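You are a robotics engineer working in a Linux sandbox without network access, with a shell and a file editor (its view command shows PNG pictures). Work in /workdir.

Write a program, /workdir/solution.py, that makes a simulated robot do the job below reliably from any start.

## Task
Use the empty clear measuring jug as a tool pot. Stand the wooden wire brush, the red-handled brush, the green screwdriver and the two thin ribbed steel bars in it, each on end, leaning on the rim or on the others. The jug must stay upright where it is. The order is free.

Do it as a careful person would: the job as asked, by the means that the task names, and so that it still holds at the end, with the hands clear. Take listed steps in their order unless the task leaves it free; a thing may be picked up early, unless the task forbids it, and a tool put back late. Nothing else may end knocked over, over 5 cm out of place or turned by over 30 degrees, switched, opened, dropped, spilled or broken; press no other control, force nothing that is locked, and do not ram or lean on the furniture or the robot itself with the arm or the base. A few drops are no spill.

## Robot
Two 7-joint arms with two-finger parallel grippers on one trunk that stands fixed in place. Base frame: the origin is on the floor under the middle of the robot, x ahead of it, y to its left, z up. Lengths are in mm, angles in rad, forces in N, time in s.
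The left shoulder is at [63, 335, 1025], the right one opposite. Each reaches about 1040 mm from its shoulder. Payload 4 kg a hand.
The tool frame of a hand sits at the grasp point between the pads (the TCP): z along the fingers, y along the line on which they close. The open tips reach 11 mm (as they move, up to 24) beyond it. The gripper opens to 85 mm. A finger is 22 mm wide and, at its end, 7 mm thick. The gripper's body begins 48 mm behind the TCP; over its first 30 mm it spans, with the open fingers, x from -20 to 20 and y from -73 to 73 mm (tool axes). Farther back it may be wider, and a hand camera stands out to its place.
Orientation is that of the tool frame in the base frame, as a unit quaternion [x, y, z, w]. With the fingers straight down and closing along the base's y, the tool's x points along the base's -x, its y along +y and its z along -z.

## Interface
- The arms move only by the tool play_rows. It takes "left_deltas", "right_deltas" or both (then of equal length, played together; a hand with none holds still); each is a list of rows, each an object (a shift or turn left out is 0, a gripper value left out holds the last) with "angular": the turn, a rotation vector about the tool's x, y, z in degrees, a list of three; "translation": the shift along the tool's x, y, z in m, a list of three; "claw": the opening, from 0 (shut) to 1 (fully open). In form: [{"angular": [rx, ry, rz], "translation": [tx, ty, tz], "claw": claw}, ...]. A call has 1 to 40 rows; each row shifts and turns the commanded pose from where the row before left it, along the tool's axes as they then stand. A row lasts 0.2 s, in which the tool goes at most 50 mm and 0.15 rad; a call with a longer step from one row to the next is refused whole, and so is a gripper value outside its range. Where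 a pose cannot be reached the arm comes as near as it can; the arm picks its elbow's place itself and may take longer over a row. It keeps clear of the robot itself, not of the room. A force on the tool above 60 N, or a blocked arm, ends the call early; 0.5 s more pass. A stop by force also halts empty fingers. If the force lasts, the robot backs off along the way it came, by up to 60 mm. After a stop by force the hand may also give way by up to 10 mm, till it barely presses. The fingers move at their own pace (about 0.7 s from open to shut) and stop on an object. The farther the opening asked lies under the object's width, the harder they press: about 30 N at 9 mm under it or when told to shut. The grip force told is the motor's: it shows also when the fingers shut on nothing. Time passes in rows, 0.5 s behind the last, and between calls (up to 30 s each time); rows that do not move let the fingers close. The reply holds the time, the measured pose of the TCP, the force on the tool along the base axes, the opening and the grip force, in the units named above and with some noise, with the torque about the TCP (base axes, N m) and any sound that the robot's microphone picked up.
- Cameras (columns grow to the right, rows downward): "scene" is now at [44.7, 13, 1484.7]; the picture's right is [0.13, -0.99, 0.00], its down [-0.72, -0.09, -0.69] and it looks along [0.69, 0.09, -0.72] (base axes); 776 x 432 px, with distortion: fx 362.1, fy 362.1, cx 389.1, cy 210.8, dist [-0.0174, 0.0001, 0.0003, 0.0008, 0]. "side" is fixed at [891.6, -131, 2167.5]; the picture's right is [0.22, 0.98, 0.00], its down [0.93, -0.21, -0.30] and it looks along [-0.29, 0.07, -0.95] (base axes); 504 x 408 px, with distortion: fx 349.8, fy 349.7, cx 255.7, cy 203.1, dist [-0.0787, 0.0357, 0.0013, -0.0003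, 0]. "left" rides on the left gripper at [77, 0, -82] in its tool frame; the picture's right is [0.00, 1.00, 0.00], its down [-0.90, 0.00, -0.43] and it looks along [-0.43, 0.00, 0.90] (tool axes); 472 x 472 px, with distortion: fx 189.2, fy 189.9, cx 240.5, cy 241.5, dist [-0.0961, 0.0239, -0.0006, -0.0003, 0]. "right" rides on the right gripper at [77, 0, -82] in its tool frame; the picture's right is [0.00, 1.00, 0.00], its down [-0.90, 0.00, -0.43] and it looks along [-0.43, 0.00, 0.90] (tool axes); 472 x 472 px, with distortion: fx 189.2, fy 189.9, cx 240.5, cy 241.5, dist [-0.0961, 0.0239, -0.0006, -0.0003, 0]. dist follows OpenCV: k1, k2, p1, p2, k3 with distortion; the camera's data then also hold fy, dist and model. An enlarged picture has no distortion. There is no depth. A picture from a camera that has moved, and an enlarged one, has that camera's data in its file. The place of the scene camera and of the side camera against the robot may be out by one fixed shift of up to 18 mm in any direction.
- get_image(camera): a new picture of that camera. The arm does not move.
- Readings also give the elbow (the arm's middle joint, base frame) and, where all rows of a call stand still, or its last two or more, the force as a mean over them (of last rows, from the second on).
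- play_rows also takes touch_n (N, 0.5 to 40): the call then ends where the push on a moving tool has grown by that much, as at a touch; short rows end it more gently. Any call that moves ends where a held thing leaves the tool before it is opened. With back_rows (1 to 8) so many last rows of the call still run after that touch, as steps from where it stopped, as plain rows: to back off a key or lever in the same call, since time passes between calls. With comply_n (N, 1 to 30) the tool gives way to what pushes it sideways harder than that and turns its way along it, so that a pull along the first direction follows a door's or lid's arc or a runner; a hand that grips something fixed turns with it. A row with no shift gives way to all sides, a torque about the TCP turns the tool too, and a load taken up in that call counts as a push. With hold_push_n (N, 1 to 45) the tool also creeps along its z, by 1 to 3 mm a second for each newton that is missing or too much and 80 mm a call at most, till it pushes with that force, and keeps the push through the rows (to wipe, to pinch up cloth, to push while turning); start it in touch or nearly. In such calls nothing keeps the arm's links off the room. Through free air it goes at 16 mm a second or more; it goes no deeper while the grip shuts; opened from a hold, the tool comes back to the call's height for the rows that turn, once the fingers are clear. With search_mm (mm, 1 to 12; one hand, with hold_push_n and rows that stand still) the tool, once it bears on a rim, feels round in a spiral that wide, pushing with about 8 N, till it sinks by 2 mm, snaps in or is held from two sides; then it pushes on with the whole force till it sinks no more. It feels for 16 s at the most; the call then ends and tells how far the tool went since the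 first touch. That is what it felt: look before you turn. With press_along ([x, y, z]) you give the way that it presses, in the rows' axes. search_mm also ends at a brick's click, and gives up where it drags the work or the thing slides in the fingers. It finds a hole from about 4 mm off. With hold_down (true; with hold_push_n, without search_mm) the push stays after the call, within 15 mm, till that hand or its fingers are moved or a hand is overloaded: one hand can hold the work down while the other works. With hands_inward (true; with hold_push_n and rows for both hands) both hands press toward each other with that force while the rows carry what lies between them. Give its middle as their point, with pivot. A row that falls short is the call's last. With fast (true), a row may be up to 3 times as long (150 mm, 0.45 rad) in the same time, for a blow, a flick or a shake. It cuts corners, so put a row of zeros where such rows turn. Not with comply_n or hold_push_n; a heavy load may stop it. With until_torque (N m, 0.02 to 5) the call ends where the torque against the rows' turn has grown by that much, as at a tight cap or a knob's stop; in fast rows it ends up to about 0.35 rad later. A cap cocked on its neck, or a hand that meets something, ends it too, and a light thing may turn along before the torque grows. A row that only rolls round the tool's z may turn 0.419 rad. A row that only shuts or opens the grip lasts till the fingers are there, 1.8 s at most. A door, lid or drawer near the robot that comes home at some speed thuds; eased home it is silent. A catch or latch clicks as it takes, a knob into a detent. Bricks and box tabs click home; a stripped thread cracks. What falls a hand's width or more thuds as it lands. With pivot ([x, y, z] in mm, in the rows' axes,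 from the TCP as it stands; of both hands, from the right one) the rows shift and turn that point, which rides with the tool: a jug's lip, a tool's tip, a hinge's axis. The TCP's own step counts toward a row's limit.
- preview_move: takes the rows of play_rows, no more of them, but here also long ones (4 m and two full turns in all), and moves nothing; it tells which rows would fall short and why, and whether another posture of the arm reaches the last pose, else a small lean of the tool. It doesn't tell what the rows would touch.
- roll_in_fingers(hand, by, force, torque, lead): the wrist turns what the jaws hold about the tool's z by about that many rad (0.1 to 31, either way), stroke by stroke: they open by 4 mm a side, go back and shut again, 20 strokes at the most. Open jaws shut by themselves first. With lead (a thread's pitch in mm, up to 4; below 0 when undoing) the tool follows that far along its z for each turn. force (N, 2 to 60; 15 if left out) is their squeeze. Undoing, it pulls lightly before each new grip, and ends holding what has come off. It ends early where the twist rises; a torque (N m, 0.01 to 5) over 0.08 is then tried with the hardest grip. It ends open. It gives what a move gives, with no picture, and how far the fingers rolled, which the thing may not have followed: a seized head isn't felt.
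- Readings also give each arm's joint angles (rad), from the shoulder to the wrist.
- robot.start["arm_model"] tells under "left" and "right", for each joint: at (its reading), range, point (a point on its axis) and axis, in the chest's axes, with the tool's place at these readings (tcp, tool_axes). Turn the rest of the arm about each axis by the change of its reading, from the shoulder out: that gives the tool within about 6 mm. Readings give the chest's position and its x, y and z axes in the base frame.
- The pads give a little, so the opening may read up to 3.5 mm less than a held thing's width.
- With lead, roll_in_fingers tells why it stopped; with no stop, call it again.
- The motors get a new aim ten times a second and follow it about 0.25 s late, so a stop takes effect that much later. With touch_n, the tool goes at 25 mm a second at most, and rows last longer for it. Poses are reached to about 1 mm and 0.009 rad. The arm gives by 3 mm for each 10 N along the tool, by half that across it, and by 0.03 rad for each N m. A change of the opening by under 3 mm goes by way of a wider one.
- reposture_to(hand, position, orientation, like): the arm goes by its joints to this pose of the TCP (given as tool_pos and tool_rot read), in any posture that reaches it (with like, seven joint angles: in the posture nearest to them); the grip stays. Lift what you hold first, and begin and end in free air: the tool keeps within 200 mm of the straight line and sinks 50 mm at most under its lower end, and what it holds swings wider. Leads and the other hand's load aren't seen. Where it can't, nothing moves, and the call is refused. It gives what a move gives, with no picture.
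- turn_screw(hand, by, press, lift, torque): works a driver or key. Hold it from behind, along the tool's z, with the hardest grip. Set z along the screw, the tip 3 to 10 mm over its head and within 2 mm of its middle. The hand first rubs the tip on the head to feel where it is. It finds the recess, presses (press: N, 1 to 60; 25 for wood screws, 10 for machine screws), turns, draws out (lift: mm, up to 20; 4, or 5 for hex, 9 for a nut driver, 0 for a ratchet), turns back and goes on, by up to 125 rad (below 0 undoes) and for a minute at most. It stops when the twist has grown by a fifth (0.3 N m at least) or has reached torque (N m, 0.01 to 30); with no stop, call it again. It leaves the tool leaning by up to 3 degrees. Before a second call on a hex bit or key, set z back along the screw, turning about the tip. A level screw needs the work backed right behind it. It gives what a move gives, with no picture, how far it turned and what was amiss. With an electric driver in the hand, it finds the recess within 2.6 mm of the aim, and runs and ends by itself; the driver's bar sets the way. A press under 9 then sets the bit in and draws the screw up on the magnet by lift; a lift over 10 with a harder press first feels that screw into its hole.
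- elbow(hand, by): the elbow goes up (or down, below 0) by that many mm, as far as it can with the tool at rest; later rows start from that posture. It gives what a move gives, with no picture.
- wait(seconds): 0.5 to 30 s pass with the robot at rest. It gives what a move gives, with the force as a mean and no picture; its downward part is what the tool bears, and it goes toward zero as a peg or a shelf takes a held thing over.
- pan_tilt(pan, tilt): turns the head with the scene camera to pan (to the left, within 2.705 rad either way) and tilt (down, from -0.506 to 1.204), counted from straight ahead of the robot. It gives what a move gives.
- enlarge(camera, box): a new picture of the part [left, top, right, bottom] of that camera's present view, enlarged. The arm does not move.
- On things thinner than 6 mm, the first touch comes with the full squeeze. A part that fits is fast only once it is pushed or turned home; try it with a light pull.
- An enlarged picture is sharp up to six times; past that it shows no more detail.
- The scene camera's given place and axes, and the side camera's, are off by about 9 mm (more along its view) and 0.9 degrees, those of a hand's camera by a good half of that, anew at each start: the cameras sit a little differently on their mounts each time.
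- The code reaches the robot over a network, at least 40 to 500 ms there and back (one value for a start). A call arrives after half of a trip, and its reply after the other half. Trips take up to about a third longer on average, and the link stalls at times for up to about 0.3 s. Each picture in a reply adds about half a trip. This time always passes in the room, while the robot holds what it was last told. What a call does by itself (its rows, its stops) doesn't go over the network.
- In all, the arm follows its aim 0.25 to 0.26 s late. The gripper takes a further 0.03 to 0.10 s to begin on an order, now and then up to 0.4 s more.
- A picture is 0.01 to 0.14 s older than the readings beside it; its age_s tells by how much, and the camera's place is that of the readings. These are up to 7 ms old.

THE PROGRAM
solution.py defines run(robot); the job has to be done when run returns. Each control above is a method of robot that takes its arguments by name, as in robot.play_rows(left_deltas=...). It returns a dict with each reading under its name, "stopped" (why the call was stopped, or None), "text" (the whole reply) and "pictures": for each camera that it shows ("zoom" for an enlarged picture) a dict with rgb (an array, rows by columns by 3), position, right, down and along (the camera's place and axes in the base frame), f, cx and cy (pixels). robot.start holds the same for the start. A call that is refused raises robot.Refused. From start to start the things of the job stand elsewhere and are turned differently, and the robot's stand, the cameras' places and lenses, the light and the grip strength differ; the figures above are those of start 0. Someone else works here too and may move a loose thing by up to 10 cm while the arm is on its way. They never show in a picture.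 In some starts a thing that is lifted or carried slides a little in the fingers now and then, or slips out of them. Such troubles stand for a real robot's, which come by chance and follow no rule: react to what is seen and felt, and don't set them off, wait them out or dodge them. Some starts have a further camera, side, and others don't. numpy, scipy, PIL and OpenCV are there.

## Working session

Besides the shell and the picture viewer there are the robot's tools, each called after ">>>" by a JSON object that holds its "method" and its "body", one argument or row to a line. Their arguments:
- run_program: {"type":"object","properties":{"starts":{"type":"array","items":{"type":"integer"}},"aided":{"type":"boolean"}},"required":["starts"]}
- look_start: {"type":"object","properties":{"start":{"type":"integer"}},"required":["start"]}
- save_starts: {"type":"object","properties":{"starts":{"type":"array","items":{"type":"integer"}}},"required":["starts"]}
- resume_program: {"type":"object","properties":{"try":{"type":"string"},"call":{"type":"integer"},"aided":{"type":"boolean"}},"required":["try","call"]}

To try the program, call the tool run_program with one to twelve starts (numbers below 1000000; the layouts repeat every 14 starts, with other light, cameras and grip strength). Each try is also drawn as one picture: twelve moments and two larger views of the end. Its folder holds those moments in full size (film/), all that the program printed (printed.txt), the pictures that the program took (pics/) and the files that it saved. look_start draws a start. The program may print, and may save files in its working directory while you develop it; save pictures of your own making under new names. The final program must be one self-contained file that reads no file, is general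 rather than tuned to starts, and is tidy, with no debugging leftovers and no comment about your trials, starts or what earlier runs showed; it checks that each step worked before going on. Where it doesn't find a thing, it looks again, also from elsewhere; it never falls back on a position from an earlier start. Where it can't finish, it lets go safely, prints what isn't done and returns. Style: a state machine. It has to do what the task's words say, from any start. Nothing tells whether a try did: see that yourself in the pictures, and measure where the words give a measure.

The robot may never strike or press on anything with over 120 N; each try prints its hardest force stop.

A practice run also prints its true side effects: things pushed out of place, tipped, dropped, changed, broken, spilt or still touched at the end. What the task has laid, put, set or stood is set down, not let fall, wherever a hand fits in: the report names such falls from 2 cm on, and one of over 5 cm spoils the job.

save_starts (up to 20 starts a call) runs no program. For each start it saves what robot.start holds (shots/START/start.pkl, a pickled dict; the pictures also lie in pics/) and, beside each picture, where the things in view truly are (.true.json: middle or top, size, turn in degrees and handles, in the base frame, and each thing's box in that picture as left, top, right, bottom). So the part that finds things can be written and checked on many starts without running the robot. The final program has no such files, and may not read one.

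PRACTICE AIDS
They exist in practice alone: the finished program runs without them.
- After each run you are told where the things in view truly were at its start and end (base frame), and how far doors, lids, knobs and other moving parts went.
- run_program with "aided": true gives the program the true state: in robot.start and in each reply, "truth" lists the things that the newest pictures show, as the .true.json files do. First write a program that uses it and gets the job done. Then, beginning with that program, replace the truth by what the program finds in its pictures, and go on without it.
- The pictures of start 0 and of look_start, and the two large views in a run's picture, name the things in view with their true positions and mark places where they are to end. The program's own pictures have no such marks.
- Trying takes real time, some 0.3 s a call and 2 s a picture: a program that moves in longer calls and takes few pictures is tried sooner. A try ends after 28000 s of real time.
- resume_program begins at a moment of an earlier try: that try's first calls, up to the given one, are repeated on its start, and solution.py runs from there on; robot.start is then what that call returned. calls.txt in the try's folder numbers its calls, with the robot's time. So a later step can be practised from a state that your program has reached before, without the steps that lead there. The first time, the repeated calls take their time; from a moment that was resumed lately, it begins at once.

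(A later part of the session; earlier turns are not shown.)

```bash
cd /workdir/dev; cat src/00_head.py src/10_view.py src/20_tools.py
```

```text
"""Stand five tools on end in a clear measuring jug.

Lengths are in mm and angles in rad unless a name says degrees; places are in the base frame.
"""
import itertools
from dataclasses import dataclass, field, replace
from enum import Enum, auto

import cv2
import numpy as np
from scipy import ndimage
from scipy.optimize import least_squares
from scipy.spatial.transform import Rotation

UP = np.array([0.0, 0.0, 1.0])
HANDS = {"left": 1, "right": -1}
OTHER = {"left": "right", "right": "left"}


# ---------------------------------------------------------------- geometry

def unit(v):
    v = np.asarray(v, float)
    return v / np.maximum(np.linalg.norm(v, axis=-1, keepdims=True), 1e-9)


def dot(a, b):
    return np.sum(a * b, axis=-1)


def heading(angle):
    """Level unit vectors."""
    angle = np.asarray(angle, float)
    return np.stack([np.cos(angle), np.sin(angle), np.zeros_like(angle)], -1)


def turn(rotvec):
    return Rotation.from_rotvec(rotvec).as_matrix()


def blur(image, sigma):
    return cv2.GaussianBlur(image.astype(np.float32), (0, 0), sigma)


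def ramp(x, low, high):
    """0 at low and 1 at high, whichever is the greater."""
    return np.clip((x - low) / (high - low), 0, 1)


def disc(radius):
    return cv2.getStructuringElement(cv2.MORPH_ELLIPSE, (2 * int(radius) + 1,) * 2)


def refine(score, start, spread, rounds=8, count=120):
    """Climbs a score that takes many rows of parameters at once; returns the best row and its score."""
    rng = np.random.default_rng(0)
    best, spread = np.array(start, float), np.array(spread, float)
    for _ in range(rounds):
        rows = best + spread * rng.normal(size=(count, len(best))) * rng.uniform(0.2, 1, (count, 1))
        rows[0] = best
        values = score(rows)
        best, spread = rows[values.argmax()], spread * 0.72
    return best, values.max()


# ---------------------------------------------------------------- pictures

class Grid:
    """The map of the work area: rows run along x and columns along y."""
    STEP = 2.0
    LOW, HIGH = np.array([380.0, -820.0]), np.array([1200.0, 820.0])
    XY = np.stack(np.meshgrid(np.arange(LOW[0], HIGH[0], STEP), np.arange(LOW[1], HIGH[1], STEP),
                              indexing="ij"), -1)

    @classmethod
    def plane(cls, z, stride=1):
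        xy = cls.XY[::stride, ::stride]
        return np.dstack([xy, np.full(xy.shape[:2], z)])

    @classmethod
    def at(cls, image, points):
        cell = np.rint((points[..., :2] - cls.LOW) / cls.STEP).astype(int)
        return image[np.clip(cell[..., 0], 0, image.shape[0] - 1), np.clip(cell[..., 1], 0, image.shape[1] - 1)]


class View:
    """An enlarged, hence undistorted, picture and the camera that took it."""

    def __init__(self, camera, picture, mount):
        self.camera, self.rgb = camera, np.asarray(picture["rgb"])
        self.f, self.centre = picture["f"], np.array([picture["cx"], picture["cy"]])
        self.told = np.array(picture["position"], float), unit([picture[k] for k in ("right", "down", "along")])
        self.remount(mount)

    def remount(self, mount):
        """Corrects the told pose by a shift and a turn in the camera's own axes."""
        position, axes = self.told
        self.position, self.axes = position + mount[:3] @ axes, turn(mount[3:]).T @ axes

    def project(self, points):
        d = (points - self.position) @ self.axes.T
        return self.centre + self.f * d[..., :2] / np.maximum(d[..., 2:], 1)

    def rays(self, pixels):
        return np.concatenate([(pixels - self.centre) / self.f, np.ones_like(pixels[..., :1])], -1) @ self.axes

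    def ground(self, pixels, z):
        """Where the rays through these pixels meet the level z."""
        rays = self.rays(pixels)
        return self.position + rays * (z - self.position[2]) / np.minimum(rays[..., 2:], -1e-3)

    def pixels(self):
        rows, columns = self.rgb.shape[:2]
        return np.dstack(np.meshgrid(np.arange(columns), np.arange(rows))).astype(float)

    def sample(self, image, points, outside=0.0):
        """The image's values at these points of the room."""
        uv = self.project(points).astype(np.float32).reshape(-1, 2)
        padded = np.resize(uv, (-(-len(uv) // 1024), 1024, 2))
        values = cv2.remap(image, padded, None, cv2.INTER_LINEAR, borderValue=outside)
        return values.reshape(-1, *image.shape[2:])[:len(uv)].reshape(points.shape[:-1] + image.shape[2:])

    def read_colours(self, level, typical=None):
        """Measures every pixel's colour and brightness against those of the bare bench near it."""
        logs = np.log(blur(self.rgb, 0.6) + 6)
        colour = np.dstack([logs[..., 0] - logs[..., 1], logs[..., 1] - logs[..., 2], logs.mean(2)])
        spot = self.ground(self.pixels(), level)[..., :2]
        within = np.all((spot > Grid.LOW) & (spot < Grid.HIGH), -1)
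        if typical is None:
            warm = (colour[..., 0] > 0.02) & (colour[..., 0] + colour[..., 1] > 0.22) & (colour[..., 2] > 3.7)
            typical = np.median(colour[within & warm] if np.sum(within & warm) > 500 else colour[within], axis=0)
        wood = within & np.all(np.abs(colour - typical) < (0.08, 0.09, 0.7), -1)
        for sigma, limits in ((14, (0.05, 0.06, 0.3)), (10, (0.035, 0.04, 0.25)), (10, (0.06, 0.08, 0.35))):
            sums = cv2.resize(np.dstack([colour * wood[..., None], wood]).astype(np.float32), None,
                              fx=0.25, fy=0.25, interpolation=cv2.INTER_AREA)
            sums = blur(sums, sigma) + 0.02 * blur(sums, 3 * sigma) + 1e-3 * np.append(typical, 1)
            bench = cv2.resize((sums[..., :3] / sums[..., 3:]).astype(np.float32), wood.shape[::-1])
            wood = within & np.all(np.abs(colour - bench) < limits, -1)
        self.typical, self.bare = typical, wood.astype(np.float32)
        redder, yellower, self.light = np.moveaxis(colour - bench, 2, 0).copy()
        warmer, lit = redder + yellower, ramp(colour[..., 2], 2.6, 3.1)
        hazy = (warmer > -0.2) & (warmer < 0.09) & (np.abs(self.light) < 0.5) & within
        specks = cv2.morphologyEx(redder - yellower, cv2.MORPH_TOPHAT, disc(3))
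        self.looks = {
            "red": ramp(redder, 0.2, 0.45) * ramp(yellower, 0.2, 0.05) * lit,
            "green": ramp(redder, -0.25, -0.42) * ramp(yellower, -0.22, -0.1) * lit,
            "amber": ramp(warmer, 0.04, 0.17) * ramp(warmer, 0.8, 0.55) * ramp(self.light, -1.2, -0.9),
            "steel": np.maximum(np.clip(-warmer, -0.1, 0.45) * lit / 0.3 - np.minimum(self.light, 0.2) / 0.6, 0),
            "haze": np.where(cv2.erode(hazy.astype(np.uint8), disc(1)), -blur(warmer, 0.7), np.float32(np.nan)),
            "print": ramp(specks, 0.04, 0.12) * ramp(self.light, -0.8, -0.5),
        }
        self.looks["amber"] *= 1 - cv2.dilate(self.looks["red"], disc(2))
        for look, glare in (("red", 5), ("green", 4), ("amber", 9)):
            self.looks[look] = cv2.morphologyEx(self.looks[look], cv2.MORPH_CLOSE, self.patch(glare, level))

    def patch(self, radius, level):
        """A disc of pixels about as large as one of this radius on the bench in the middle of the picture."""
        ray = unit(self.rays(np.array(self.rgb.shape[1::-1]) / 2))
        return disc(np.clip(radius * self.f * max(-ray[2], 0.5) / (self.position[2] - level), 1, 30))

    def cover(self, centres, radii):
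        """The pixels that these balls cover."""
        rays, toward = unit(self.rays(self.pixels()[::2, ::2])).astype(np.float32), centres - self.position
        distance = np.linalg.norm(toward, axis=1)
        mask = np.zeros(rays.shape[:2], np.uint8)
        for way, sine in zip(unit(toward)[distance > radii], (radii / distance)[distance > radii]):
            mask |= rays @ way.astype(np.float32) > np.sqrt(1 - sine ** 2)
        return cv2.resize(mask, self.rgb.shape[1::-1], interpolation=cv2.INTER_NEAREST) > 0

    def hide(self, centres, radii, but=()):
        """Marks what these balls cover as not seen, but for what plainly has one of the given looks."""
        covered = self.cover(centres, radii)
        for look, image in self.looks.items():
            image[covered & ~((image > 0.5) & (look in but))] = np.nan


def match_grain(a, b, grain, level, reach):
    """Pixel pairs that show the same patch of bare bench in two views."""
    half, pairs = 20, []
    (image_a, bare_a), (image_b, bare_b) = grain[a], grain[b]
    both = cv2.blur(bare_a * bare_b, (2 * half, 2 * half))
    edge = half + reach
    for i, j in itertools.product(range(edge, both.shape[0] - edge, 20), range(edge, both.shape[1] - edge, 20)):
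        if both[i, j] < 0.7:
            continue
        fit = cv2.matchTemplate(image_b[i - edge:i + edge, j - edge:j + edge],
                                image_a[i - half:i + half, j - half:j + half], cv2.TM_CCOEFF_NORMED)
        r, c = np.unravel_index(fit.argmax(), fit.shape)
        if fit[r, c] > 0.55 and 0 < r < 2 * reach and 0 < c < 2 * reach:
            peak = [(v[2] - v[0]) / (4 * v[1] - 2 * v[0] - 2 * v[2] + 1e-6)
                    for v in (fit[r - 1:r + 2, c], fit[r, c - 1:c + 2])]
            here = np.append(Grid.XY[i, j], level)
            there = here + Grid.STEP * np.array([r - reach + peak[0], c - reach + peak[1], 0])
            pairs.append([a.project(here), b.project(there)])
    return np.array(pairs)


def calibrate(views, mounts, level):
    """Finds the cameras' mounting errors and the bench's height from the grain that the views share."""
    cameras = list(mounts)
    sigma = np.concatenate([[10, 10, 12] + [0.014] * 3 if c == "scene" else [3.5] * 3 + [0.008] * 3
                            for c in cameras] + [[30]])
    x, nominal = np.zeros(len(sigma)), level

    def apply(x):
        values = x * sigma
        mounts.update(zip(cameras, values[:-1].reshape(-1, 6)))
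        for view in views:
            view.remount(mounts[view.camera])
        return nominal + values[-1]

    def misfit(x):
        z = apply(x)
        gaps = np.vstack([(a.ground(p[:, 0], z) - b.ground(p[:, 1], z))[:, :2] for a, b, p in matches])
        size = np.linalg.norm(gaps, axis=1, keepdims=True) / tolerance + 1e-9
        return np.append(0.5 * gaps / tolerance * np.sqrt(np.log1p(size ** 2)) / size, x)

    for reach, tolerances in ((18, (8, 3, 1)), (4, (0.7,))):
        grain = {}
        for view in views:
            light, bare = np.moveaxis(view.sample(np.dstack([view.light, view.bare]), Grid.plane(level)), 2, 0)
            bare = cv2.erode((bare > 0.5).astype(np.float32), disc(1))
            fine, coarse = (blur(light * bare, s) / (blur(bare, s) + 1e-3) for s in (0.8, 4))
            grain[view] = np.clip(fine - coarse, -0.08, 0.08) * bare, bare
        matches = [(a, b, match_grain(a, b, grain, level, reach)) for a, b in itertools.combinations(views, 2)]
        matches = [m for m in matches if len(m[2])]
        if not matches:
            break
        for tolerance in tolerances:
            x = least_squares(misfit, x, max_nfev=15).x
        level = apply(x)
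    return level


# ---------------------------------------------------------------- the tools

class Kind:
    """A tool's shape, counted from the end that is to stand on the jug's floor.

    profile: rows of (distance, half width, half thickness); colours: rows of (from, to, look);
    rest, slope: the heights its middle may have when it lies, and its slope then; balance: its centre of mass;
    holds: where it is gripped for standing it up; slants: the hand's angles to its axis there, the best first;
    roll: how far the hand may lean sideways (degrees); lean: the bearing from the jug's middle at which it is
    best leant, its foot's distance that way, and how much that matters; bristles: where those begin that stand off its underside.
    """

    def __init__(self, name, profile, colours, rest, balance, holds, slants, lean, roll=0, slope=0, bristles=None):
        self.name, self.profile, self.colours, self.rest = name, np.array(profile, float), colours, rest
        self.balance, self.holds, self.slants, self.roll, self.lean = balance, holds, slants, roll, lean
        self.length, self.slope, self.bristles = self.profile[-1, 0], slope, bristles
        self.probes = {}
        for start, end, look in colours:
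            rows = self.probes.setdefault(look, [])
            for s in np.linspace(start + 4, end - 4, max(1, round((end - start) / 8))):
                inner, outer = max(self.half_thickness(s) - 3.5, 0), self.half_width(s) + 4.5
                rows.append([(s, -inner), (s, inner), (s, -outer), (s, outer)])
            for tip, way in ((0, 1), (self.length, -1)):
                if tip in (start, end):
                    rows += [[(tip + way * d, 0)] * 2 + [(tip - way * (d + 1), 0)] * 2 for d in (3, 6)]
        self.probes = {look: np.array(rows, float) for look, rows in self.probes.items()}
        self.count = sum(map(len, self.probes.values()))

    def half_width(self, s):
        return np.interp(s, self.profile[:, 0], self.profile[:, 1])

    def half_thickness(self, s):
        return np.interp(s, self.profile[:, 0], self.profile[:, 2])


SCREWDRIVER = Kind("green screwdriver",
                   [(0, 3, 3), (98, 3, 3), (101, 13, 12), (125, 14, 13), (165, 17, 15), (196, 16, 15), (204, 11, 10)],
                   [(0, 99, "steel"), (99, 125, "green"), (125, 190, "steel"), (190, 204, "green")],
                   rest=(10,), slope=0.075, balance=135, holds=(174, 180), slants=(75, 65, 90), roll=16, lean=(-15, 4, 6))
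RED_BRUSH = Kind("red-handled brush",
                 [(0, 8, 5), (25, 14.5, 7), (80, 9, 6), (105, 13, 7), (128, 25, 8), (220, 25.5, 8.5)],
                 [(0, 128, "red"), (128, 220, "steel")],
                 rest=(8.5,), balance=125, holds=(180, 188), slants=(78, 90, 68), lean=(100, 15, 6))
BAR = Kind("steel bar", [(0, 3.5, 3.5), (250, 3.5, 3.5)], [(0, 250, "steel")],
           rest=(3.5,), balance=125, holds=(218, 230, 203), slants=(90,), lean=(150, 18, 2))
WIRE_BRUSH = Kind("wire brush", [(0, 10, 7), (133, 11, 7.5), (145, 14.5, 8), (266, 14.5, 8)], [(0, 266, "amber")],
                  rest=(30, 12), bristles=146, balance=165, holds=(205, 190, 220), slants=(75, 90, 65), lean=(-105, 18, 6))
OWN_COLOURS = ("red", "green", "amber")
PLAINEST = (WIRE_BRUSH, SCREWDRIVER, RED_BRUSH, BAR)


@dataclass(eq=False)
class Tool:
    """place is "bench", "hand", "jug" or None when it isn't known.

    The axis points away from the foot; face is the way that its underside, as it lay, now looks.
    """
    kind: Kind
    place: str = None
    foot: np.ndarray = None
    axis: np.ndarray = None
    face: np.ndarray = field(default_factory=lambda: -UP)
    doubted: bool = False
    attempts: int = 0

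    def put(self, place, foot, axis, face):
        self.place, self.foot, self.axis, self.face, self.doubted = place, foot, axis, face, False

    def point(self, s):
        return self.foot + np.multiply.outer(s, self.axis)

    def ends(self):
        return self.point(np.array([0, self.kind.length]))

    def ways(self):
        """The tool with each end as its foot that may be one."""
        return [self] + [replace(self, foot=self.point(BAR.length), axis=-self.axis)] * (self.kind is BAR)

    def balls(self, step=6):
        s = np.arange(3, self.kind.length, step)
        return self.point(s), self.kind.half_width(s)

    def clearance(self, points):
        """Distance to the tool."""
        kind, face = self.kind, unit(self.face - self.axis * (self.face @ self.axis))
        s = np.clip((points - self.foot) @ self.axis, 0, kind.length)
        along, out, across = np.moveaxis((points - self.point(s)) @ np.array([self.axis, face, np.cross(face, self.axis)]).T, -1, 0)
        thick = kind.half_thickness(s)
        if kind.bristles:
            out = out - np.clip(out, 0, np.clip(s - kind.bristles + 20, 0, 24))
        return np.sqrt(along ** 2 + out ** 2 + np.maximum(np.abs(across) - kind.half_width(s) + thick, 0) ** 2) - thick


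def blank(views, tools):
    """Takes these tools out of the views, so that they aren't mistaken for others."""
    for view, tool in itertools.product(views, tools):
        centres, radii = tool.balls(4)
        view.hide(centres, radii + 2, but=set(OWN_COLOURS) - set(tool.kind.probes))


def contrasts(kind, feet, axes, view):
    """For each pose and probe: how clearly the tool stands out there (0 to 1), or NaN where it can't be seen."""
    across = unit(np.cross(axes, feet - view.position))
    parts = []
    for look, probes in kind.probes.items():
        points = (feet[:, None, None] + probes[..., :1] * axes[:, None, None] + probes[..., 1:] * across[:, None, None])
        values = view.sample(view.looks[look], points, np.nan)
        beside = np.nan_to_num(values[..., 2:]) if look in OWN_COLOURS else values[..., 2:]
        parts.append(np.clip((values[..., :2] - beside).min(-1), 0, 1))
    return np.hstack(parts)


def support(kind, feet, axes, views):
    """The evidence for each pose: above 0 for what is seen as expected, below 0 for what is missing."""
    return sum(np.nansum(contrasts(kind, feet, axes, view) - 0.3, axis=1) for view in views) / kind.count


def sightings(kind, foot, axis, views):
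    """For each view: the share of the tool that it could show at this pose, and how well it agrees with the pose."""
    values = np.vstack([contrasts(kind, foot[None], axis[None], view) for view in views])
    seen = ~np.isnan(values)
    return seen.mean(1), np.nansum(values, axis=1) / np.maximum(seen.sum(1), 1)


def agreement(kind, foot, axis, views, share):
    """How well the pose agrees with the best of the views that could show that share of the tool; NaN if none."""
    shares, agreements = sightings(kind, foot, axis, views)
    return max(agreements[shares > share], default=np.nan)


def lying_poses(kind, rows):
    """Rows of (x, y, z of the middle, heading, slope) as feet and axes."""
    axes = heading(rows[:, 3]) * np.cos(rows[:, 4:]) + UP * np.sin(rows[:, 4:])
    return rows[:, :3] - axes * kind.length / 2, axes


def fit_lying(kind, foot, axis, views, level):
    """Improves the pose of a lying tool, which is taken to lie flat unless the views show otherwise.

    Returns its foot, its axis and the support for them.
    """
    def score(rows):
        off = np.min([np.abs(rows[:, 2] - level - rest) for rest in kind.rest], axis=0)
        sunk = np.maximum(level - rows[:, 2] + np.abs(rows[:, 4]) * kind.length / 2, 0)
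        odd = 0.006 * off + 0.5 * np.abs(rows[:, 4] - kind.slope) + 0.03 * sunk
        return support(kind, *lying_poses(kind, rows), views) - odd

    stereo = np.ptp([view.position for view in views], axis=0).max() > 100
    row = [*(foot + axis * kind.length / 2), np.arctan2(axis[1], axis[0]), np.arcsin(axis[2])]
    row, _ = refine(score, row, [8, 8, 0, 0.06, 0])
    shifts = np.arange(-108, 109, 4)
    rows = row + np.outer(shifts, [*heading(row[3]), 0, 0])
    row = rows[np.argmax(score(rows) - 0.0005 * np.abs(shifts))]
    row, value = refine(score, row, [2.5, 2.5, 4 * stereo, 0.015, 0.03 * stereo])
    feet, axes = lying_poses(kind, row[None])
    return feet[0], axes[0], value


def find_lying(kind, views, level, area):
    """Searches the views for a tool that lies within an area of the map; returns its foot and axis, or None."""
    rng = np.random.default_rng(1)
    start, end, look = min(kind.colours, key=lambda part: (part[2] == "steel", part[0] - part[1]))
    guesses = []
    for view, rest in itertools.product(views, kind.rest):
        image = np.nan_to_num(view.looks[look])
        if look == "steel":
            image = cv2.morphologyEx(image, cv2.MORPH_TOPHAT, view.patch(10, level))
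        spots = view.ground(np.argwhere(image > 0.7)[:, ::-1].astype(float), level + rest)
        keep = np.all((spots[:, :2] > Grid.LOW) & (spots[:, :2] < Grid.HIGH), -1) & Grid.at(area, spots)
        if keep.sum() < 15:
            continue
        count = min(12000, 20 * keep.sum())
        axes = heading(rng.uniform(0, 2 * np.pi, count))
        middles = rng.choice(spots[keep], count) + axes * (kind.length / 2 - rng.uniform(start, end, (count, 1)))
        axes = unit(axes + UP * kind.slope)
        feet = middles - axes * kind.length / 2
        best = np.argsort(-support(kind, feet, axes, [view]))[:60]
        guesses.append(np.hstack([feet[best], axes[best]]))
    if not guesses:
        return None
    guesses = np.vstack(guesses)
    guesses = guesses[np.argsort(-support(kind, guesses[:, :3], guesses[:, 3:], views))]
    fits = []
    while len(guesses) and len(fits) < 4:
        fits.append(fit_lying(kind, guesses[0, :3], guesses[0, 3:], views, level))
        guesses = guesses[np.linalg.norm(guesses[:, :3] - guesses[0, :3], axis=1) > 15]
    for foot, axis, _ in sorted(fits, key=lambda fit: -fit[2]):
        shares, agreements = sightings(kind, foot, axis, views)
        plain = 0.7 if kind is BAR else 0.5
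        witnesses = {tuple(view.position.round(-1)) for view, good in zip(views, np.minimum(shares, agreements)) if good > 0.45}
        if (len(witnesses) > 1 and shares.max() > plain and np.average(agreements, weights=shares) > plain
                and Grid.at(area, foot + axis * kind.balance)):
            return foot, axis
    return None


def fit_held(hold, p, R, views, wide):
    """The hold as the views show it, after any sliding or swivelling between the pads; wide allows for much of it."""
    kind, s = hold.tool.kind, -hold.foot @ hold.axis
    grip = hold.foot + s * hold.axis

    def poses(rows):
        axes = unit(turn(np.outer(rows[:, 1], (0, 1, 0))) @ hold.axis + np.outer(rows[:, 2], (0, 1, 0)))
        return grip + rows[:, 3:] @ np.eye(3)[1:] - axes * (s + rows[:, :1]), axes

    def score(rows):
        feet, axes = poses(rows)
        return support(kind, p + feet @ R.T, axes @ R.T, views) - np.abs(rows) @ [0.002, 0.15, 1.5, 0.02, 0.01]

    fits = []
    for swivels, handicap in ((3, 0), (50, 0.2))[:1 + wide]:
        rows = np.array([(slide, 0.03 * swivel, 0, 0, 0) for slide in range(-48, 49, 4) for swivel in range(-swivels, swivels + 1)])
        row, value = refine(score, rows[score(rows).argmax()], [4, 0.025, 0.012, 1, 3], rounds=10)
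        fits.append((value - handicap, *poses(row[None])))
    _, feet, axes = max(fits, key=lambda fit: fit[0])
    seen = agreement(kind, p + R @ feet[0], R @ axes[0], views, 0.3) > 0.45
    return replace(hold, foot=feet[0], axis=axes[0]) if seen else hold
```

```bash
cd /workdir/dev; cat src/30_jug.py src/35_bench.py src/40_arm.py src/60_body.py
```

```text
# ---------------------------------------------------------------- the jug

@dataclass
class Jug:
    """base is the middle of its underside; handle is the bearing of its handle."""
    base: np.ndarray
    handle: float = 0.0
    doubted: bool = False
    HEIGHT, FLOOR, WALL, RING = 145.0, 4.0, 3.0, 40.5

    @classmethod
    def radius(cls, height):
        return 49 + 11 * height / cls.HEIGHT

    def balls(self):
        heights = np.linspace(20, self.HEIGHT - 25, 8)
        return self.base + UP * heights[:, None], self.radius(heights) + 4

    def unveil(self, view):
        """Allows for the jug's hazy wall, behind which red and steel look paler and wood can't be told."""
        rings = [self.base + UP * h + heading(np.arange(24) * np.pi / 12) * self.radius(h) for h in (0, self.HEIGHT)]
        outline = cv2.convexHull(np.rint(view.project(np.vstack(rings))).astype(np.int32))
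        behind = cv2.fillConvexPoly(np.zeros(view.rgb.shape[:2], np.uint8), outline, 1) > 0
        view.looks["amber"][behind] = np.nan
        view.looks["red"][behind] = np.minimum(2 * view.looks["red"][behind], 1)
        view.looks["steel"][behind] = 1.7 * view.looks["steel"][behind] - 0.2

    def clearance(self, points, solid):
        """Signed distance to the jug with its handle and spout; solid counts its inside as taken."""
        d = points - self.base
        height, out = d[..., 2], np.hypot(d[..., 0], d[..., 1])
        beyond = out - self.radius(np.clip(height, 0, self.HEIGHT))
        side = beyond if solid else np.abs(beyond + self.WALL / 2) - self.WALL / 2
        body = corner_distance(side, height - self.HEIGHT)
        along, across = d @ heading(self.handle), np.abs(d @ heading(self.handle + np.pi / 2))
        handle = corner_distance(corner_distance(np.abs(along - 80) - 22, across - 12), height - 142)
        spout = np.hypot(np.hypot(along + 65, across), height - 137) - 9
        return np.minimum(body, np.minimum(handle, spout))


def corner_distance(a, b):
    """Signed distance to the region where both signed distances are negative."""
    return np.hypot(np.maximum(a, 0), np.maximum(b, 0)) + np.minimum(np.maximum(a, b), 0)


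def outline_support(bases, view, gap):
    """How much of a jug's outline shows as a step from hazy to clear bench, for each base."""
    toward = view.position - bases
    bearing = np.arctan2(toward[:, 1:2], toward[:, :1])
    graze = np.arccos(np.minimum(Jug.radius(toward[:, 2:]) / np.hypot(toward[:, :1], toward[:, 1:2]), 1))
    rise, foot, top = np.linspace(10, 135, 9), np.linspace(-1, 1, 13), np.linspace(0, 1, 15)
    angles = bearing + np.hstack([graze * foot, graze + 0 * rise, 0 * rise - graze, graze + 2 * (np.pi - graze) * top])
    heights = np.concatenate([2 + 0 * foot, rise, rise, Jug.HEIGHT + 0 * top])[:, None]
    inner, outer = (view.sample(view.looks["haze"], bases[:, None] + UP * heights
                                + heading(angles) * (Jug.radius(heights) + d), np.nan) for d in (-gap, gap))
    return np.nansum(np.clip((inner - outer) / 0.05, -1, 1) - 0.15, axis=1) / len(heights)


def ring_support(bases, view):
    """How much of the thin dark ring under a jug's floor shows, for each base."""
    around = heading(np.linspace(0, 2 * np.pi, 40, endpoint=False))
    inner, ring, outer = (view.sample(view.light, bases[:, None] + UP + around * (Jug.RING + d)) for d in (-3, 0, 3))
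    return np.clip((np.minimum(inner, outer) - ring) / 0.08, 0, 1).mean(1)


def fit_jug(views, level, near=None, reach=None):
    """Finds the jug, anywhere or within reach of a place; returns its base and the support, about 0.6 a view."""
    def score(rows):
        bases = np.column_stack([rows, np.full(len(rows), level)])
        return sum(outline_support(bases, view, 2.5) + 0.5 * ring_support(bases, view) for view in views)

    bases = Grid.plane(level, 3 if near is None else 2).reshape(-1, 3)
    if near is not None:
        bases = bases[np.linalg.norm(bases - near, axis=1) < reach]
    coarse = sum(outline_support(bases, view, 5) for view in views)
    xy, value = refine(score, bases[coarse.argmax(), :2], [4, 4])
    return np.append(xy, level), value


def find_handle(jug, views):
    """The handle's bearing: a strip of haze stands off there, and the red scale lies 84 degrees before it."""
    bearings = np.radians(np.arange(0, 360, 3))
    strip = np.array([(72, 132), (84, 128), (92, 115), (94, 100), (95, 85), (95, 70), (95, 55), (95, 42)])
    points = jug.base + heading(bearings)[:, None] * strip[:, :1] + UP * strip[:, 1:]
    outward, heights = heading(bearings - np.radians(84))[:, None], np.arange(25, 135, 1.5)[:, None]
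    scale = jug.base + outward * jug.radius(heights) + UP * heights
    total = 0
    for view in views:
        across = unit(np.cross(np.gradient(points, axis=1), points - view.position))
        haze = np.where(view.cover(*jug.balls()), np.float32(np.nan), view.looks["haze"])
        left, middle, right = (view.sample(haze, points + d * across, np.nan) for d in (-14, 0, 14))
        total = total + np.nansum(np.clip((middle - np.fmax(left, right)) / 0.03, -0.3, 1), axis=1)
        facing = np.abs(dot(unit(scale - view.position), outward))
        total = total + np.nansum(facing * view.sample(view.looks["print"], scale), axis=1)
    return bearings[ndimage.gaussian_filter1d(total, 1, mode="wrap").argmax()]


def fit_standing(tool, jug, views):
    """Looks for the tool standing in the jug, by preference as it stood; returns its foot and axis, or None.

    A pose is a row of: where the foot stands, where the axis passes the rim's height, how far the foot is raised.
    """
    kind, rise, stood = tool.kind, jug.HEIGHT - jug.FLOOR, tool.place == "jug"
    before = np.concatenate([(tool.point(s / tool.axis[2]) - jug.base)[:2] for s in (0, rise)] + [[0]]) if stood else 0

    def poses(rows):
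        feet = jug.base + np.column_stack([rows[:, :2], jug.FLOOR + np.abs(rows[:, 4])])
        return feet, unit(np.column_stack([rows[:, 2:4] - rows[:, :2], np.full(len(rows), rise)]))

    def score(rows):
        outside = np.maximum(np.hypot(*rows[:, :2].T) - 45, 0) + np.maximum(np.hypot(*rows[:, 2:4].T) - 55, 0)
        moved = stood * (0.001 * np.hypot(*(rows - before)[:, :2].T) + 0.003 * np.hypot(*(rows - before)[:, 2:4].T))
        return support(kind, *poses(rows), views) - 0.05 * outside - 0.006 * np.abs(rows[:, 4]) - moved

    rows = np.random.default_rng(2).uniform(-1, 1, (12000, 5)) * [46, 46, 55, 55, 0]
    starts = list(rows[np.argsort(-score(rows))[:3]]) + [before] * stood
    row, _ = max((refine(score, start, [7, 7, 5, 5, 3], rounds=10) for start in starts), key=lambda fit: fit[1])
    feet, axes = poses(row[None])
    return (feet[0], axes[0]) if support(kind, feet, axes, views)[0] > (0.03 if stood else 0.25) else None

# ---------------------------------------------------------------- the bench

class Bench:
    """The bench's extent and the heights of what stands on it, apart from the jug and the tools."""
    CELL = np.array([4.0, 4.0, 8.0])

    def __init__(self, views, level):
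        self.level, self.field = level, None
        self.bare = np.array([view.sample(view.bare, Grid.plane(level), np.nan) for view in views])
        share = np.nansum(self.bare, 0) / np.maximum(np.sum(~np.isnan(self.bare), 0), 1)
        parts, _ = ndimage.label(cv2.erode((share > 0.7).astype(np.uint8), disc(2)))
        top = parts == np.bincount(parts[parts > 0]).argmax()
        outline = cv2.boxPoints(cv2.minAreaRect(np.argwhere(top)[:, ::-1].astype(np.float32)))
        self.top = cv2.fillConvexPoly(np.zeros(top.shape, np.uint8), np.rint(outline).astype(np.int32), 1) > 0
        self.inset = ndimage.distance_transform_edt(self.top) * Grid.STEP
        self.front = Grid.XY[self.top][:, 0].min()

    def map_clutter(self, views, jug, tools):
        plane = Grid.plane(self.level)
        clear = np.any(self.bare > 0.7, axis=0) | (np.linalg.norm(plane - jug.base, axis=-1) < 56)
        for tool in tools:
            clear |= stamp(*tool.balls(), margin=7) > 0
        standing = cv2.morphologyEx((self.top & ~clear).astype(np.uint8), cv2.MORPH_OPEN, disc(3)) > 0
        self.heights = np.zeros(standing.shape, np.float32)
        self.heights[standing] = self.carve(views, plane[standing], cv2.erode((self.top & clear).astype(np.uint8), disc(3)))
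        self.heights = cv2.morphologyEx(cv2.morphologyEx(self.heights, cv2.MORPH_CLOSE, disc(2)), cv2.MORPH_OPEN, disc(2))
        self.heights = cv2.morphologyEx(self.heights, cv2.MORPH_CLOSE, disc(7))
        self.heights[~self.top & (np.cumsum(self.top, axis=0) > 0)] = 900
        depth = self.heights[::2, ::2, None] - np.arange(0, 400, self.CELL[2], dtype=np.float32)
        self.field = np.where(depth > 0, -np.minimum(depth, 60), ndimage.distance_transform_edt(depth <= 0, self.CELL) - 2)

    def clearance(self, points):
        """Signed distance to what stands on the bench and to the wall behind it."""
        cells = (points - np.append(Grid.LOW, self.level)) / self.CELL
        return ndimage.map_coordinates(self.field, np.moveaxis(cells, -1, 0), order=1, mode="nearest")

    def carve(self, views, cells, clear):
        """A column is empty where some view sees bare bench through it; it ends above its last taken part."""
        heights, open_above = np.zeros(len(cells)), np.ones(len(cells), bool)
        for height in np.arange(6, 260, 6):
            points = cells + UP * height
            empty, taken = np.zeros(len(cells), bool), np.zeros(len(cells))
            for view in views:
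                seen = view.sample(view.bare, points, np.nan)
                empty |= seen > 0.7
                taken += (seen < 0.3) & (Grid.at(clear, view.ground(view.project(points), self.level)) > 0)
            open_above = ~empty & ((taken >= 2) | open_above)
            heights[open_above] = height
        return heights + 6


def stamp(centres, radii, margin=0):
    """A map of the top heights of these balls."""
    tops = np.zeros(Grid.XY.shape[:2], np.float32)
    for centre, radius in sorted(zip(centres, radii), key=lambda ball: ball[0][2] + ball[1]):
        row, column = np.rint((centre[:2] - Grid.LOW) / Grid.STEP).astype(int)
        cv2.circle(tops, (int(column), int(row)), round((radius + margin) / Grid.STEP), float(centre[2] + radius), -1)
    return tops


# ---------------------------------------------------------------- the arms

def tip_reach(opening):
    """How far the fingertips stand beyond the TCP; they swing forward as they shut."""
    return np.sqrt(57.15 ** 2 - (opening / 2 - 5) ** 2) - 32.85


def hand_balls(opening):
    """The hand in its own axes as rows of (x, y, z, radius); the first 12 are the fingers' ends."""
    pad, tip = opening / 2, tip_reach(opening)
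    link = np.array([4, pad + 16, tip - 47, 14])
    knuckle = np.array([4, 48 + opening / 12, -65 - opening / 4, 15])
    fingers = [(6.5, pad + 3.5, tip - 4.5, 4.5), (5, pad + 5.5, tip - 16, 6.5), (5, pad + 6, tip - 30, 7),
               link, (link + knuckle) / 2, knuckle]
    rows = [np.multiply(ball, (x, y, 1, 1)) for ball in fingers for x in (-1, 1) for y in (-1, 1)]
    rows += [(0, y, z, 21) for y in (-22, 0, 22) for z in (-68, -92)]
    rows += [(0, 0, z, 39) for z in (-125, -160, -195, -230, -265)] + [(0, 0, -309, 50)]
    rows += [(-43, y, z, 13) for y in (-7, 7) for z in (-92, -109)]
    rows += [(80, 0, -98, 19), (55, 0, -112, 15)] + [(58, y, -151, 23) for y in (-28, 0, 28)]
    return np.array(rows, float)


def place_points(points, p, R):
    """Points given in a hand's axes, for any number of poses of that hand."""
    return p[..., None, :] + points @ np.swapaxes(R, -1, -2)


def hand_frame(bearing, pitch):
    """A hand that points this way (degrees), with its camera on top."""
    z = heading(np.radians(bearing)) * np.cos(np.radians(pitch)) - UP * np.sin(np.radians(pitch))
    y = heading(np.radians(bearing - 90))
    return np.column_stack([np.cross(y, z), y, z])


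class Arm:
    """One arm's kinematics, for many postures at once."""

    def __init__(self, model, chest):
        self.home, (self.low, self.high) = np.array(model["at"]), np.array(model["range"]).T
        self.points, self.axes = np.array(model["point"]) + chest, unit(model["axis"])
        self.tcp = np.array(model["tcp"]) + chest
        self.frame = Rotation.from_matrix(np.array(model["tool_axes"]).T).as_matrix()

    def forward(self, q):
        """The TCP's place and axes, and a point on each joint's axis with its direction."""
        R, t, points, axes = np.eye(3)[None], np.zeros((len(q), 3)), [], []
        for i in range(7):
            points.append(R @ self.points[i] + t)
            axes.append(R @ self.axes[i] + 0 * t)
            R = R @ turn(np.outer(q[:, i] - self.home[i], self.axes[i]))
            t = points[-1] - R @ self.points[i]
        return R @ self.tcp + t, R @ self.frame, np.stack(points, 1), np.stack(axes, 1)

    def inverse(self, p, R, q, steps, swivel=None):
        """From the postures q toward the pose, and the elbow toward its swivel; also tells which of them got there."""
        for step in range(steps):
            place, frame, points, axes = self.forward(q)
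            error = np.hstack([(p - place) / 400, Rotation.from_matrix(R @ frame.transpose(0, 2, 1)).as_rotvec()])
            J = np.concatenate([np.cross(axes, place[:, None] - points) / 400, axes], 2)
            pull = np.zeros_like(q)
            if swivel is not None and step < steps - 5:
                pull[:, 2] = 0.3 * (swivel - q[:, 2])
            rest = error - np.einsum("nji,nj->ni", J, pull)
            for _ in range(2):
                move = pull + (J @ np.linalg.solve(J.transpose(0, 2, 1) @ J + 1e-3 * np.eye(6), rest[..., None]))[..., 0]
                J = J * ~((q <= self.low + 0.16) & (move < 0) | (q >= self.high - 0.16) & (move > 0))[..., None]
            move /= np.maximum(1, 2 * np.abs(move).max(1, keepdims=True))
            q = np.clip(q + move, self.low + 0.15, self.high - 0.15)
        return q, np.linalg.norm(error, axis=1) < 0.004

    def bend(self, p, R):
        """About how far the wrist is bent at these poses, with the elbow up; infinite where they are out of reach."""
        upper, fore = np.linalg.norm(np.diff(self.points[1::2], axis=0), axis=1)
        way = p - 309 * R[..., 2] - self.points[1]
        span, way = np.linalg.norm(way, axis=-1, keepdims=True), unit(way)
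        cos = np.clip((span ** 2 + fore ** 2 - upper ** 2) / (2 * span * fore), -1, 1)
        forearm = way * cos + unit(way * way[..., 2:] - UP) * np.sqrt(1 - cos ** 2)
        return np.where(np.abs(span[..., 0] - 518) < 210, np.arccos(np.clip(dot(forearm, R[..., 2]), -1, 1)), np.inf)

    def within_reach(self, p, R):
        return self.bend(p, R) < 1.9

    def postures(self, poses, now):
        """Postures at the first pose from which the arm can follow the others smoothly, the nearest first."""
        if not all(self.within_reach(*pose) for pose in poses):
            return []
        way = poses[0][0] - 309 * poses[0][1][:, 2] - self.points[1]
        swing = np.arctan2(way[1], way[0]) * self.axes[0, 2]
        seeds = np.array([now] + [(swing, 0.5, swivel, 1.5, *wrist) for swivel in (0, -0.6, 0.6)
                                  for wrist in itertools.product((-1.6, 0, 1.6), (-1, 1), (-2, 0, 2))])
        first, good = self.inverse(*poses[0], seeds, 26, np.append(0, seeds[1:, 2]))
        q = first = first[good & (np.abs(first[:, 0]) < 1.4) & (np.abs(first[:, 2]) < 0.9)]
        smooth = np.ones(len(q), bool)
        for pose in poses[1:] if len(q) else ():
            after, reached = self.inverse(*pose, q, 7)
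            q, smooth = after, smooth & reached & (np.abs(after - q).max(1) < 0.9)
        cost = (np.linalg.norm(first - now, axis=1) + 3 * np.abs(first[:, 2]) + np.maximum(np.abs(first[:, 4]) - 2, 0)
                + 0.5 * (first[:, 5] * now[5] < 0) + 5 * np.maximum(np.abs(q[:, 6]) - 2.6, 0))
        found = []
        for i in np.argsort(cost):
            if smooth[i] and all(np.abs(first[i] - other).max() > 1 for other in found):
                found.append(first[i])
        return found

    def balls(self, q, hand):
        """The arm with the given balls of its hand (and load), for each posture: centres and radii."""
        p, R, joints, _ = self.forward(q)
        shares = np.array([0.8, 0.6, 0.4, 0.2, 0])[:, None]
        links = [joints[:, 3:4] + shares * (joints[:, end:end + 1] - joints[:, 3:4]) for end in (5, 1)]
        return np.concatenate([place_points(hand[:, :3], p, R), *links], 1), np.append(hand[:, 3], [50] * 10)


@dataclass
class Hold:
    """A tool in a hand: its foot and axis in the hand's axes, and the fingers' opening on it."""
    tool: Tool
    foot: np.ndarray
    axis: np.ndarray
    opening: float

    def balls(self):
        kind = self.tool.kind
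        s = np.append(np.arange(4, kind.length - 6, 9), kind.length - 4)
        thick, spare = kind.half_thickness(s), kind.half_width(s) - kind.half_thickness(s)
        middle = self.foot + np.outer(s, self.axis)
        rows = [np.column_stack([middle + np.outer(spare * side, (0, 1, 0)), thick])[(spare > 0) | (side > 0)]
                for side in (-1, 1)]
        if kind.bristles:
            tufts = middle[s > kind.bristles + 8] + 20 * unit(np.cross(self.axis, (0, 1, 0)))
            rows.append(np.column_stack([tufts, np.full(len(tufts), 13)]))
        return np.vstack(rows)


# ---------------------------------------------------------------- the robot

class Dropped(Exception):
    """The tool has left the fingers."""


class Blocked(Exception):
    """A move couldn't be made as planned."""


class Refused(Blocked):
    """The robot wouldn't begin a move."""


class Body:
    """The robot's readings, moves and pictures. Each move checks that it got through with its load."""

    def __init__(self, robot):
        self.robot, self.reading = robot, robot.start
        chest = np.array(robot.start["chest position"])
        self.arms = {hand: Arm(robot.start["arm_model"][hand], chest) for hand in HANDS}
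        self.loads = dict.fromkeys(HANDS)
        self.lenses = {hand: robot.start["pictures"][hand] for hand in HANDS}
        self.lens_poses = {hand: self.pose(hand) for hand in HANDS}
        self.reading = robot.pan_tilt(pan=0, tilt=0.55)
        self.lenses["scene"] = robot.get_image(camera="scene")["pictures"]["scene"]
        self.mounts = {camera: np.zeros(6) for camera in self.lenses}
        self.bench_colours = {}

    def pose(self, hand):
        return (np.array(self.reading[hand + "_tool_pos"], float),
                Rotation.from_quat(self.reading[hand + "_tool_rot"]).as_matrix())

    def joints(self, hand):
        return np.array(self.reading[hand + "_joint angles"], float)

    def opening(self, hand):
        return float(np.clip(self.reading[hand + "_width"], 0, 85))

    def hand_and_load(self, hand):
        """The hand and what it holds, as balls in its own axes."""
        return np.vstack([hand_balls(self.opening(hand))] + ([self.loads[hand].balls()] if self.loads[hand] else []))

    def balls(self, hand):
        """The hand and its arm as they stand now."""
        own = hand_balls(self.opening(hand))
        centres, radii = self.arms[hand].balls(self.joints(hand)[None], own)
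        return np.vstack([place_points(own[:, :3], *self.pose(hand)), centres[0, len(own):]]), radii

    def outline(self, hand):
        """The same, roughly, as rods of (one end, other end, radius)."""
        (p, R), elbow = self.pose(hand), np.array(self.reading[hand + "_elbow"], float)
        wrist = p - 309 * R[:, 2]
        return (p - 45 * R[:, 2], p + R @ (20, 0, -150), 85), (p, wrist, 50), (wrist, elbow, 55)

    def call(self, hand, control, /, **arguments):
        """Runs a control; tells whether it was stopped."""
        try:
            self.reading = control(**arguments)
        except self.robot.Refused as refusal:
            raise Refused(str(refusal)) from refusal
        if self.loads[hand] and self.opening(hand) < 0.4 * self.loads[hand].opening:
            raise Dropped
        return bool(self.reading["stopped"])

    def set_fingers(self, hand, opening):
        self.call(hand, self.robot.play_rows, **{hand + "_deltas": [{"claw": float(np.clip(opening / 85, 0, 1))}]})

    def trace(self, hand, places, frames, touch=None):
        """Goes through these poses, a row each. With touch (N) it ends at a touch and tells whether there was one."""
        rows, (p, R) = [], self.pose(hand)
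        for place, frame in zip(places, frames):
            rows.append({"translation": (R.T @ (place - p) / 1000).tolist(),
                         "angular": Rotation.from_matrix(R.T @ frame).as_rotvec(degrees=True).tolist()})
            p, R = place, frame
        guard = {"touch_n": touch} if touch else {}
        rows += [] if touch else [{}]
        for first in range(0, len(rows), 40):
            if self.call(hand, self.robot.play_rows, **{hand + "_deltas": rows[first:first + 40]}, **guard):
                if touch:
                    return True
                raise Blocked(self.reading["stopped"])
        if np.linalg.norm(self.pose(hand)[0] - p) > 12:
            raise Blocked("the hand fell short")
        return False

    def slide(self, hand, p, R=None, step=20, touch=None):
        """A straight move."""
        start, frame = self.pose(hand)
        spin = np.zeros(3) if R is None else Rotation.from_matrix(frame.T @ R).as_rotvec()
        count = int(max(np.linalg.norm(p - start) / step, np.linalg.norm(spin) / 0.07)) + 1
        shares = np.arange(1, count + 1)[:, None] / count
        return self.trace(hand, start + shares * (p - start), frame @ turn(shares * spin), touch)

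    def follow(self, hand, route, p, R):
        """Goes through the route's postures to the pose: by the joints or, where that is refused, by rows."""
        arm, corners = self.arms[hand], np.vstack([self.joints(hand), route])
        stops = np.vstack([np.linspace(a, b, int(np.abs(b - a).max() / 1.0) + 2)[1:] for a, b in zip(corners, corners[1:])])
        stops = np.vstack([stops[:-1][np.abs(stops[:-1, 5]) > 0.2], stops[-1]])
        places, frames = arm.forward(stops)[:2]
        places[-1], frames[-1] = p, R
        for q, place, frame in zip(stops, places, frames):
            try:
                if self.call(hand, self.robot.reposture_to, hand=hand, position=place.tolist(),
                             orientation=Rotation.from_matrix(frame).as_quat().tolist(), like=q.tolist()):
                    raise Blocked(self.reading["stopped"])
            except Refused:
                now = self.joints(hand)
                self.trace(hand, *arm.forward(np.linspace(now, q, int(np.abs(q - now).sum() / 0.09) + 3)[1:])[:2])
                self.slide(hand, place, frame)

    def frame_around(self, camera, points):
        """The part of the camera's picture that holds these points."""
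        lens = self.lenses[camera]
        if camera in HANDS:
            (p, R), (then, frame) = self.pose(camera), self.lens_poses[camera]
            points = then + (points - p) @ R @ frame.T
        size = np.array(lens["rgb"].shape[1::-1])
        d = (points - lens["position"]) @ np.array([lens[k] for k in ("right", "down", "along")]).T
        xy = np.clip(d[:, :2] / np.maximum(d[:, 2:], 1), -1.5, 1.5)
        r2, (k1, k2) = dot(xy, xy)[:, None], lens.get("dist", (0, 0))[:2]
        uv = np.clip([lens["cx"], lens["cy"]] + lens["f"] * xy * (1 + k1 * r2 + k2 * r2 ** 2), 0, size)
        half = size * np.clip((np.ptp(uv, axis=0) / size).max(), 1 / 6, 1) / 2
        middle = np.clip((uv.min(0) + uv.max(0)) / 2, half, size - half)
        return np.concatenate([middle - half, middle + half])

    def look(self, camera, level, points=None, box=None):
        """A close picture of these points, or of this box, with the robot's own arms blanked out."""
        box = [round(edge) for edge in (self.frame_around(camera, points) if box is None else box)]
        view = View(camera, self.robot.enlarge(camera=camera, box=box)["pictures"]["zoom"], self.mounts[camera])
        view.read_colours(level, self.bench_colours.get(camera))
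        for hand in HANDS:
            centres, radii = self.balls(hand)
            view.hide(centres, radii + 1)
        return view
```

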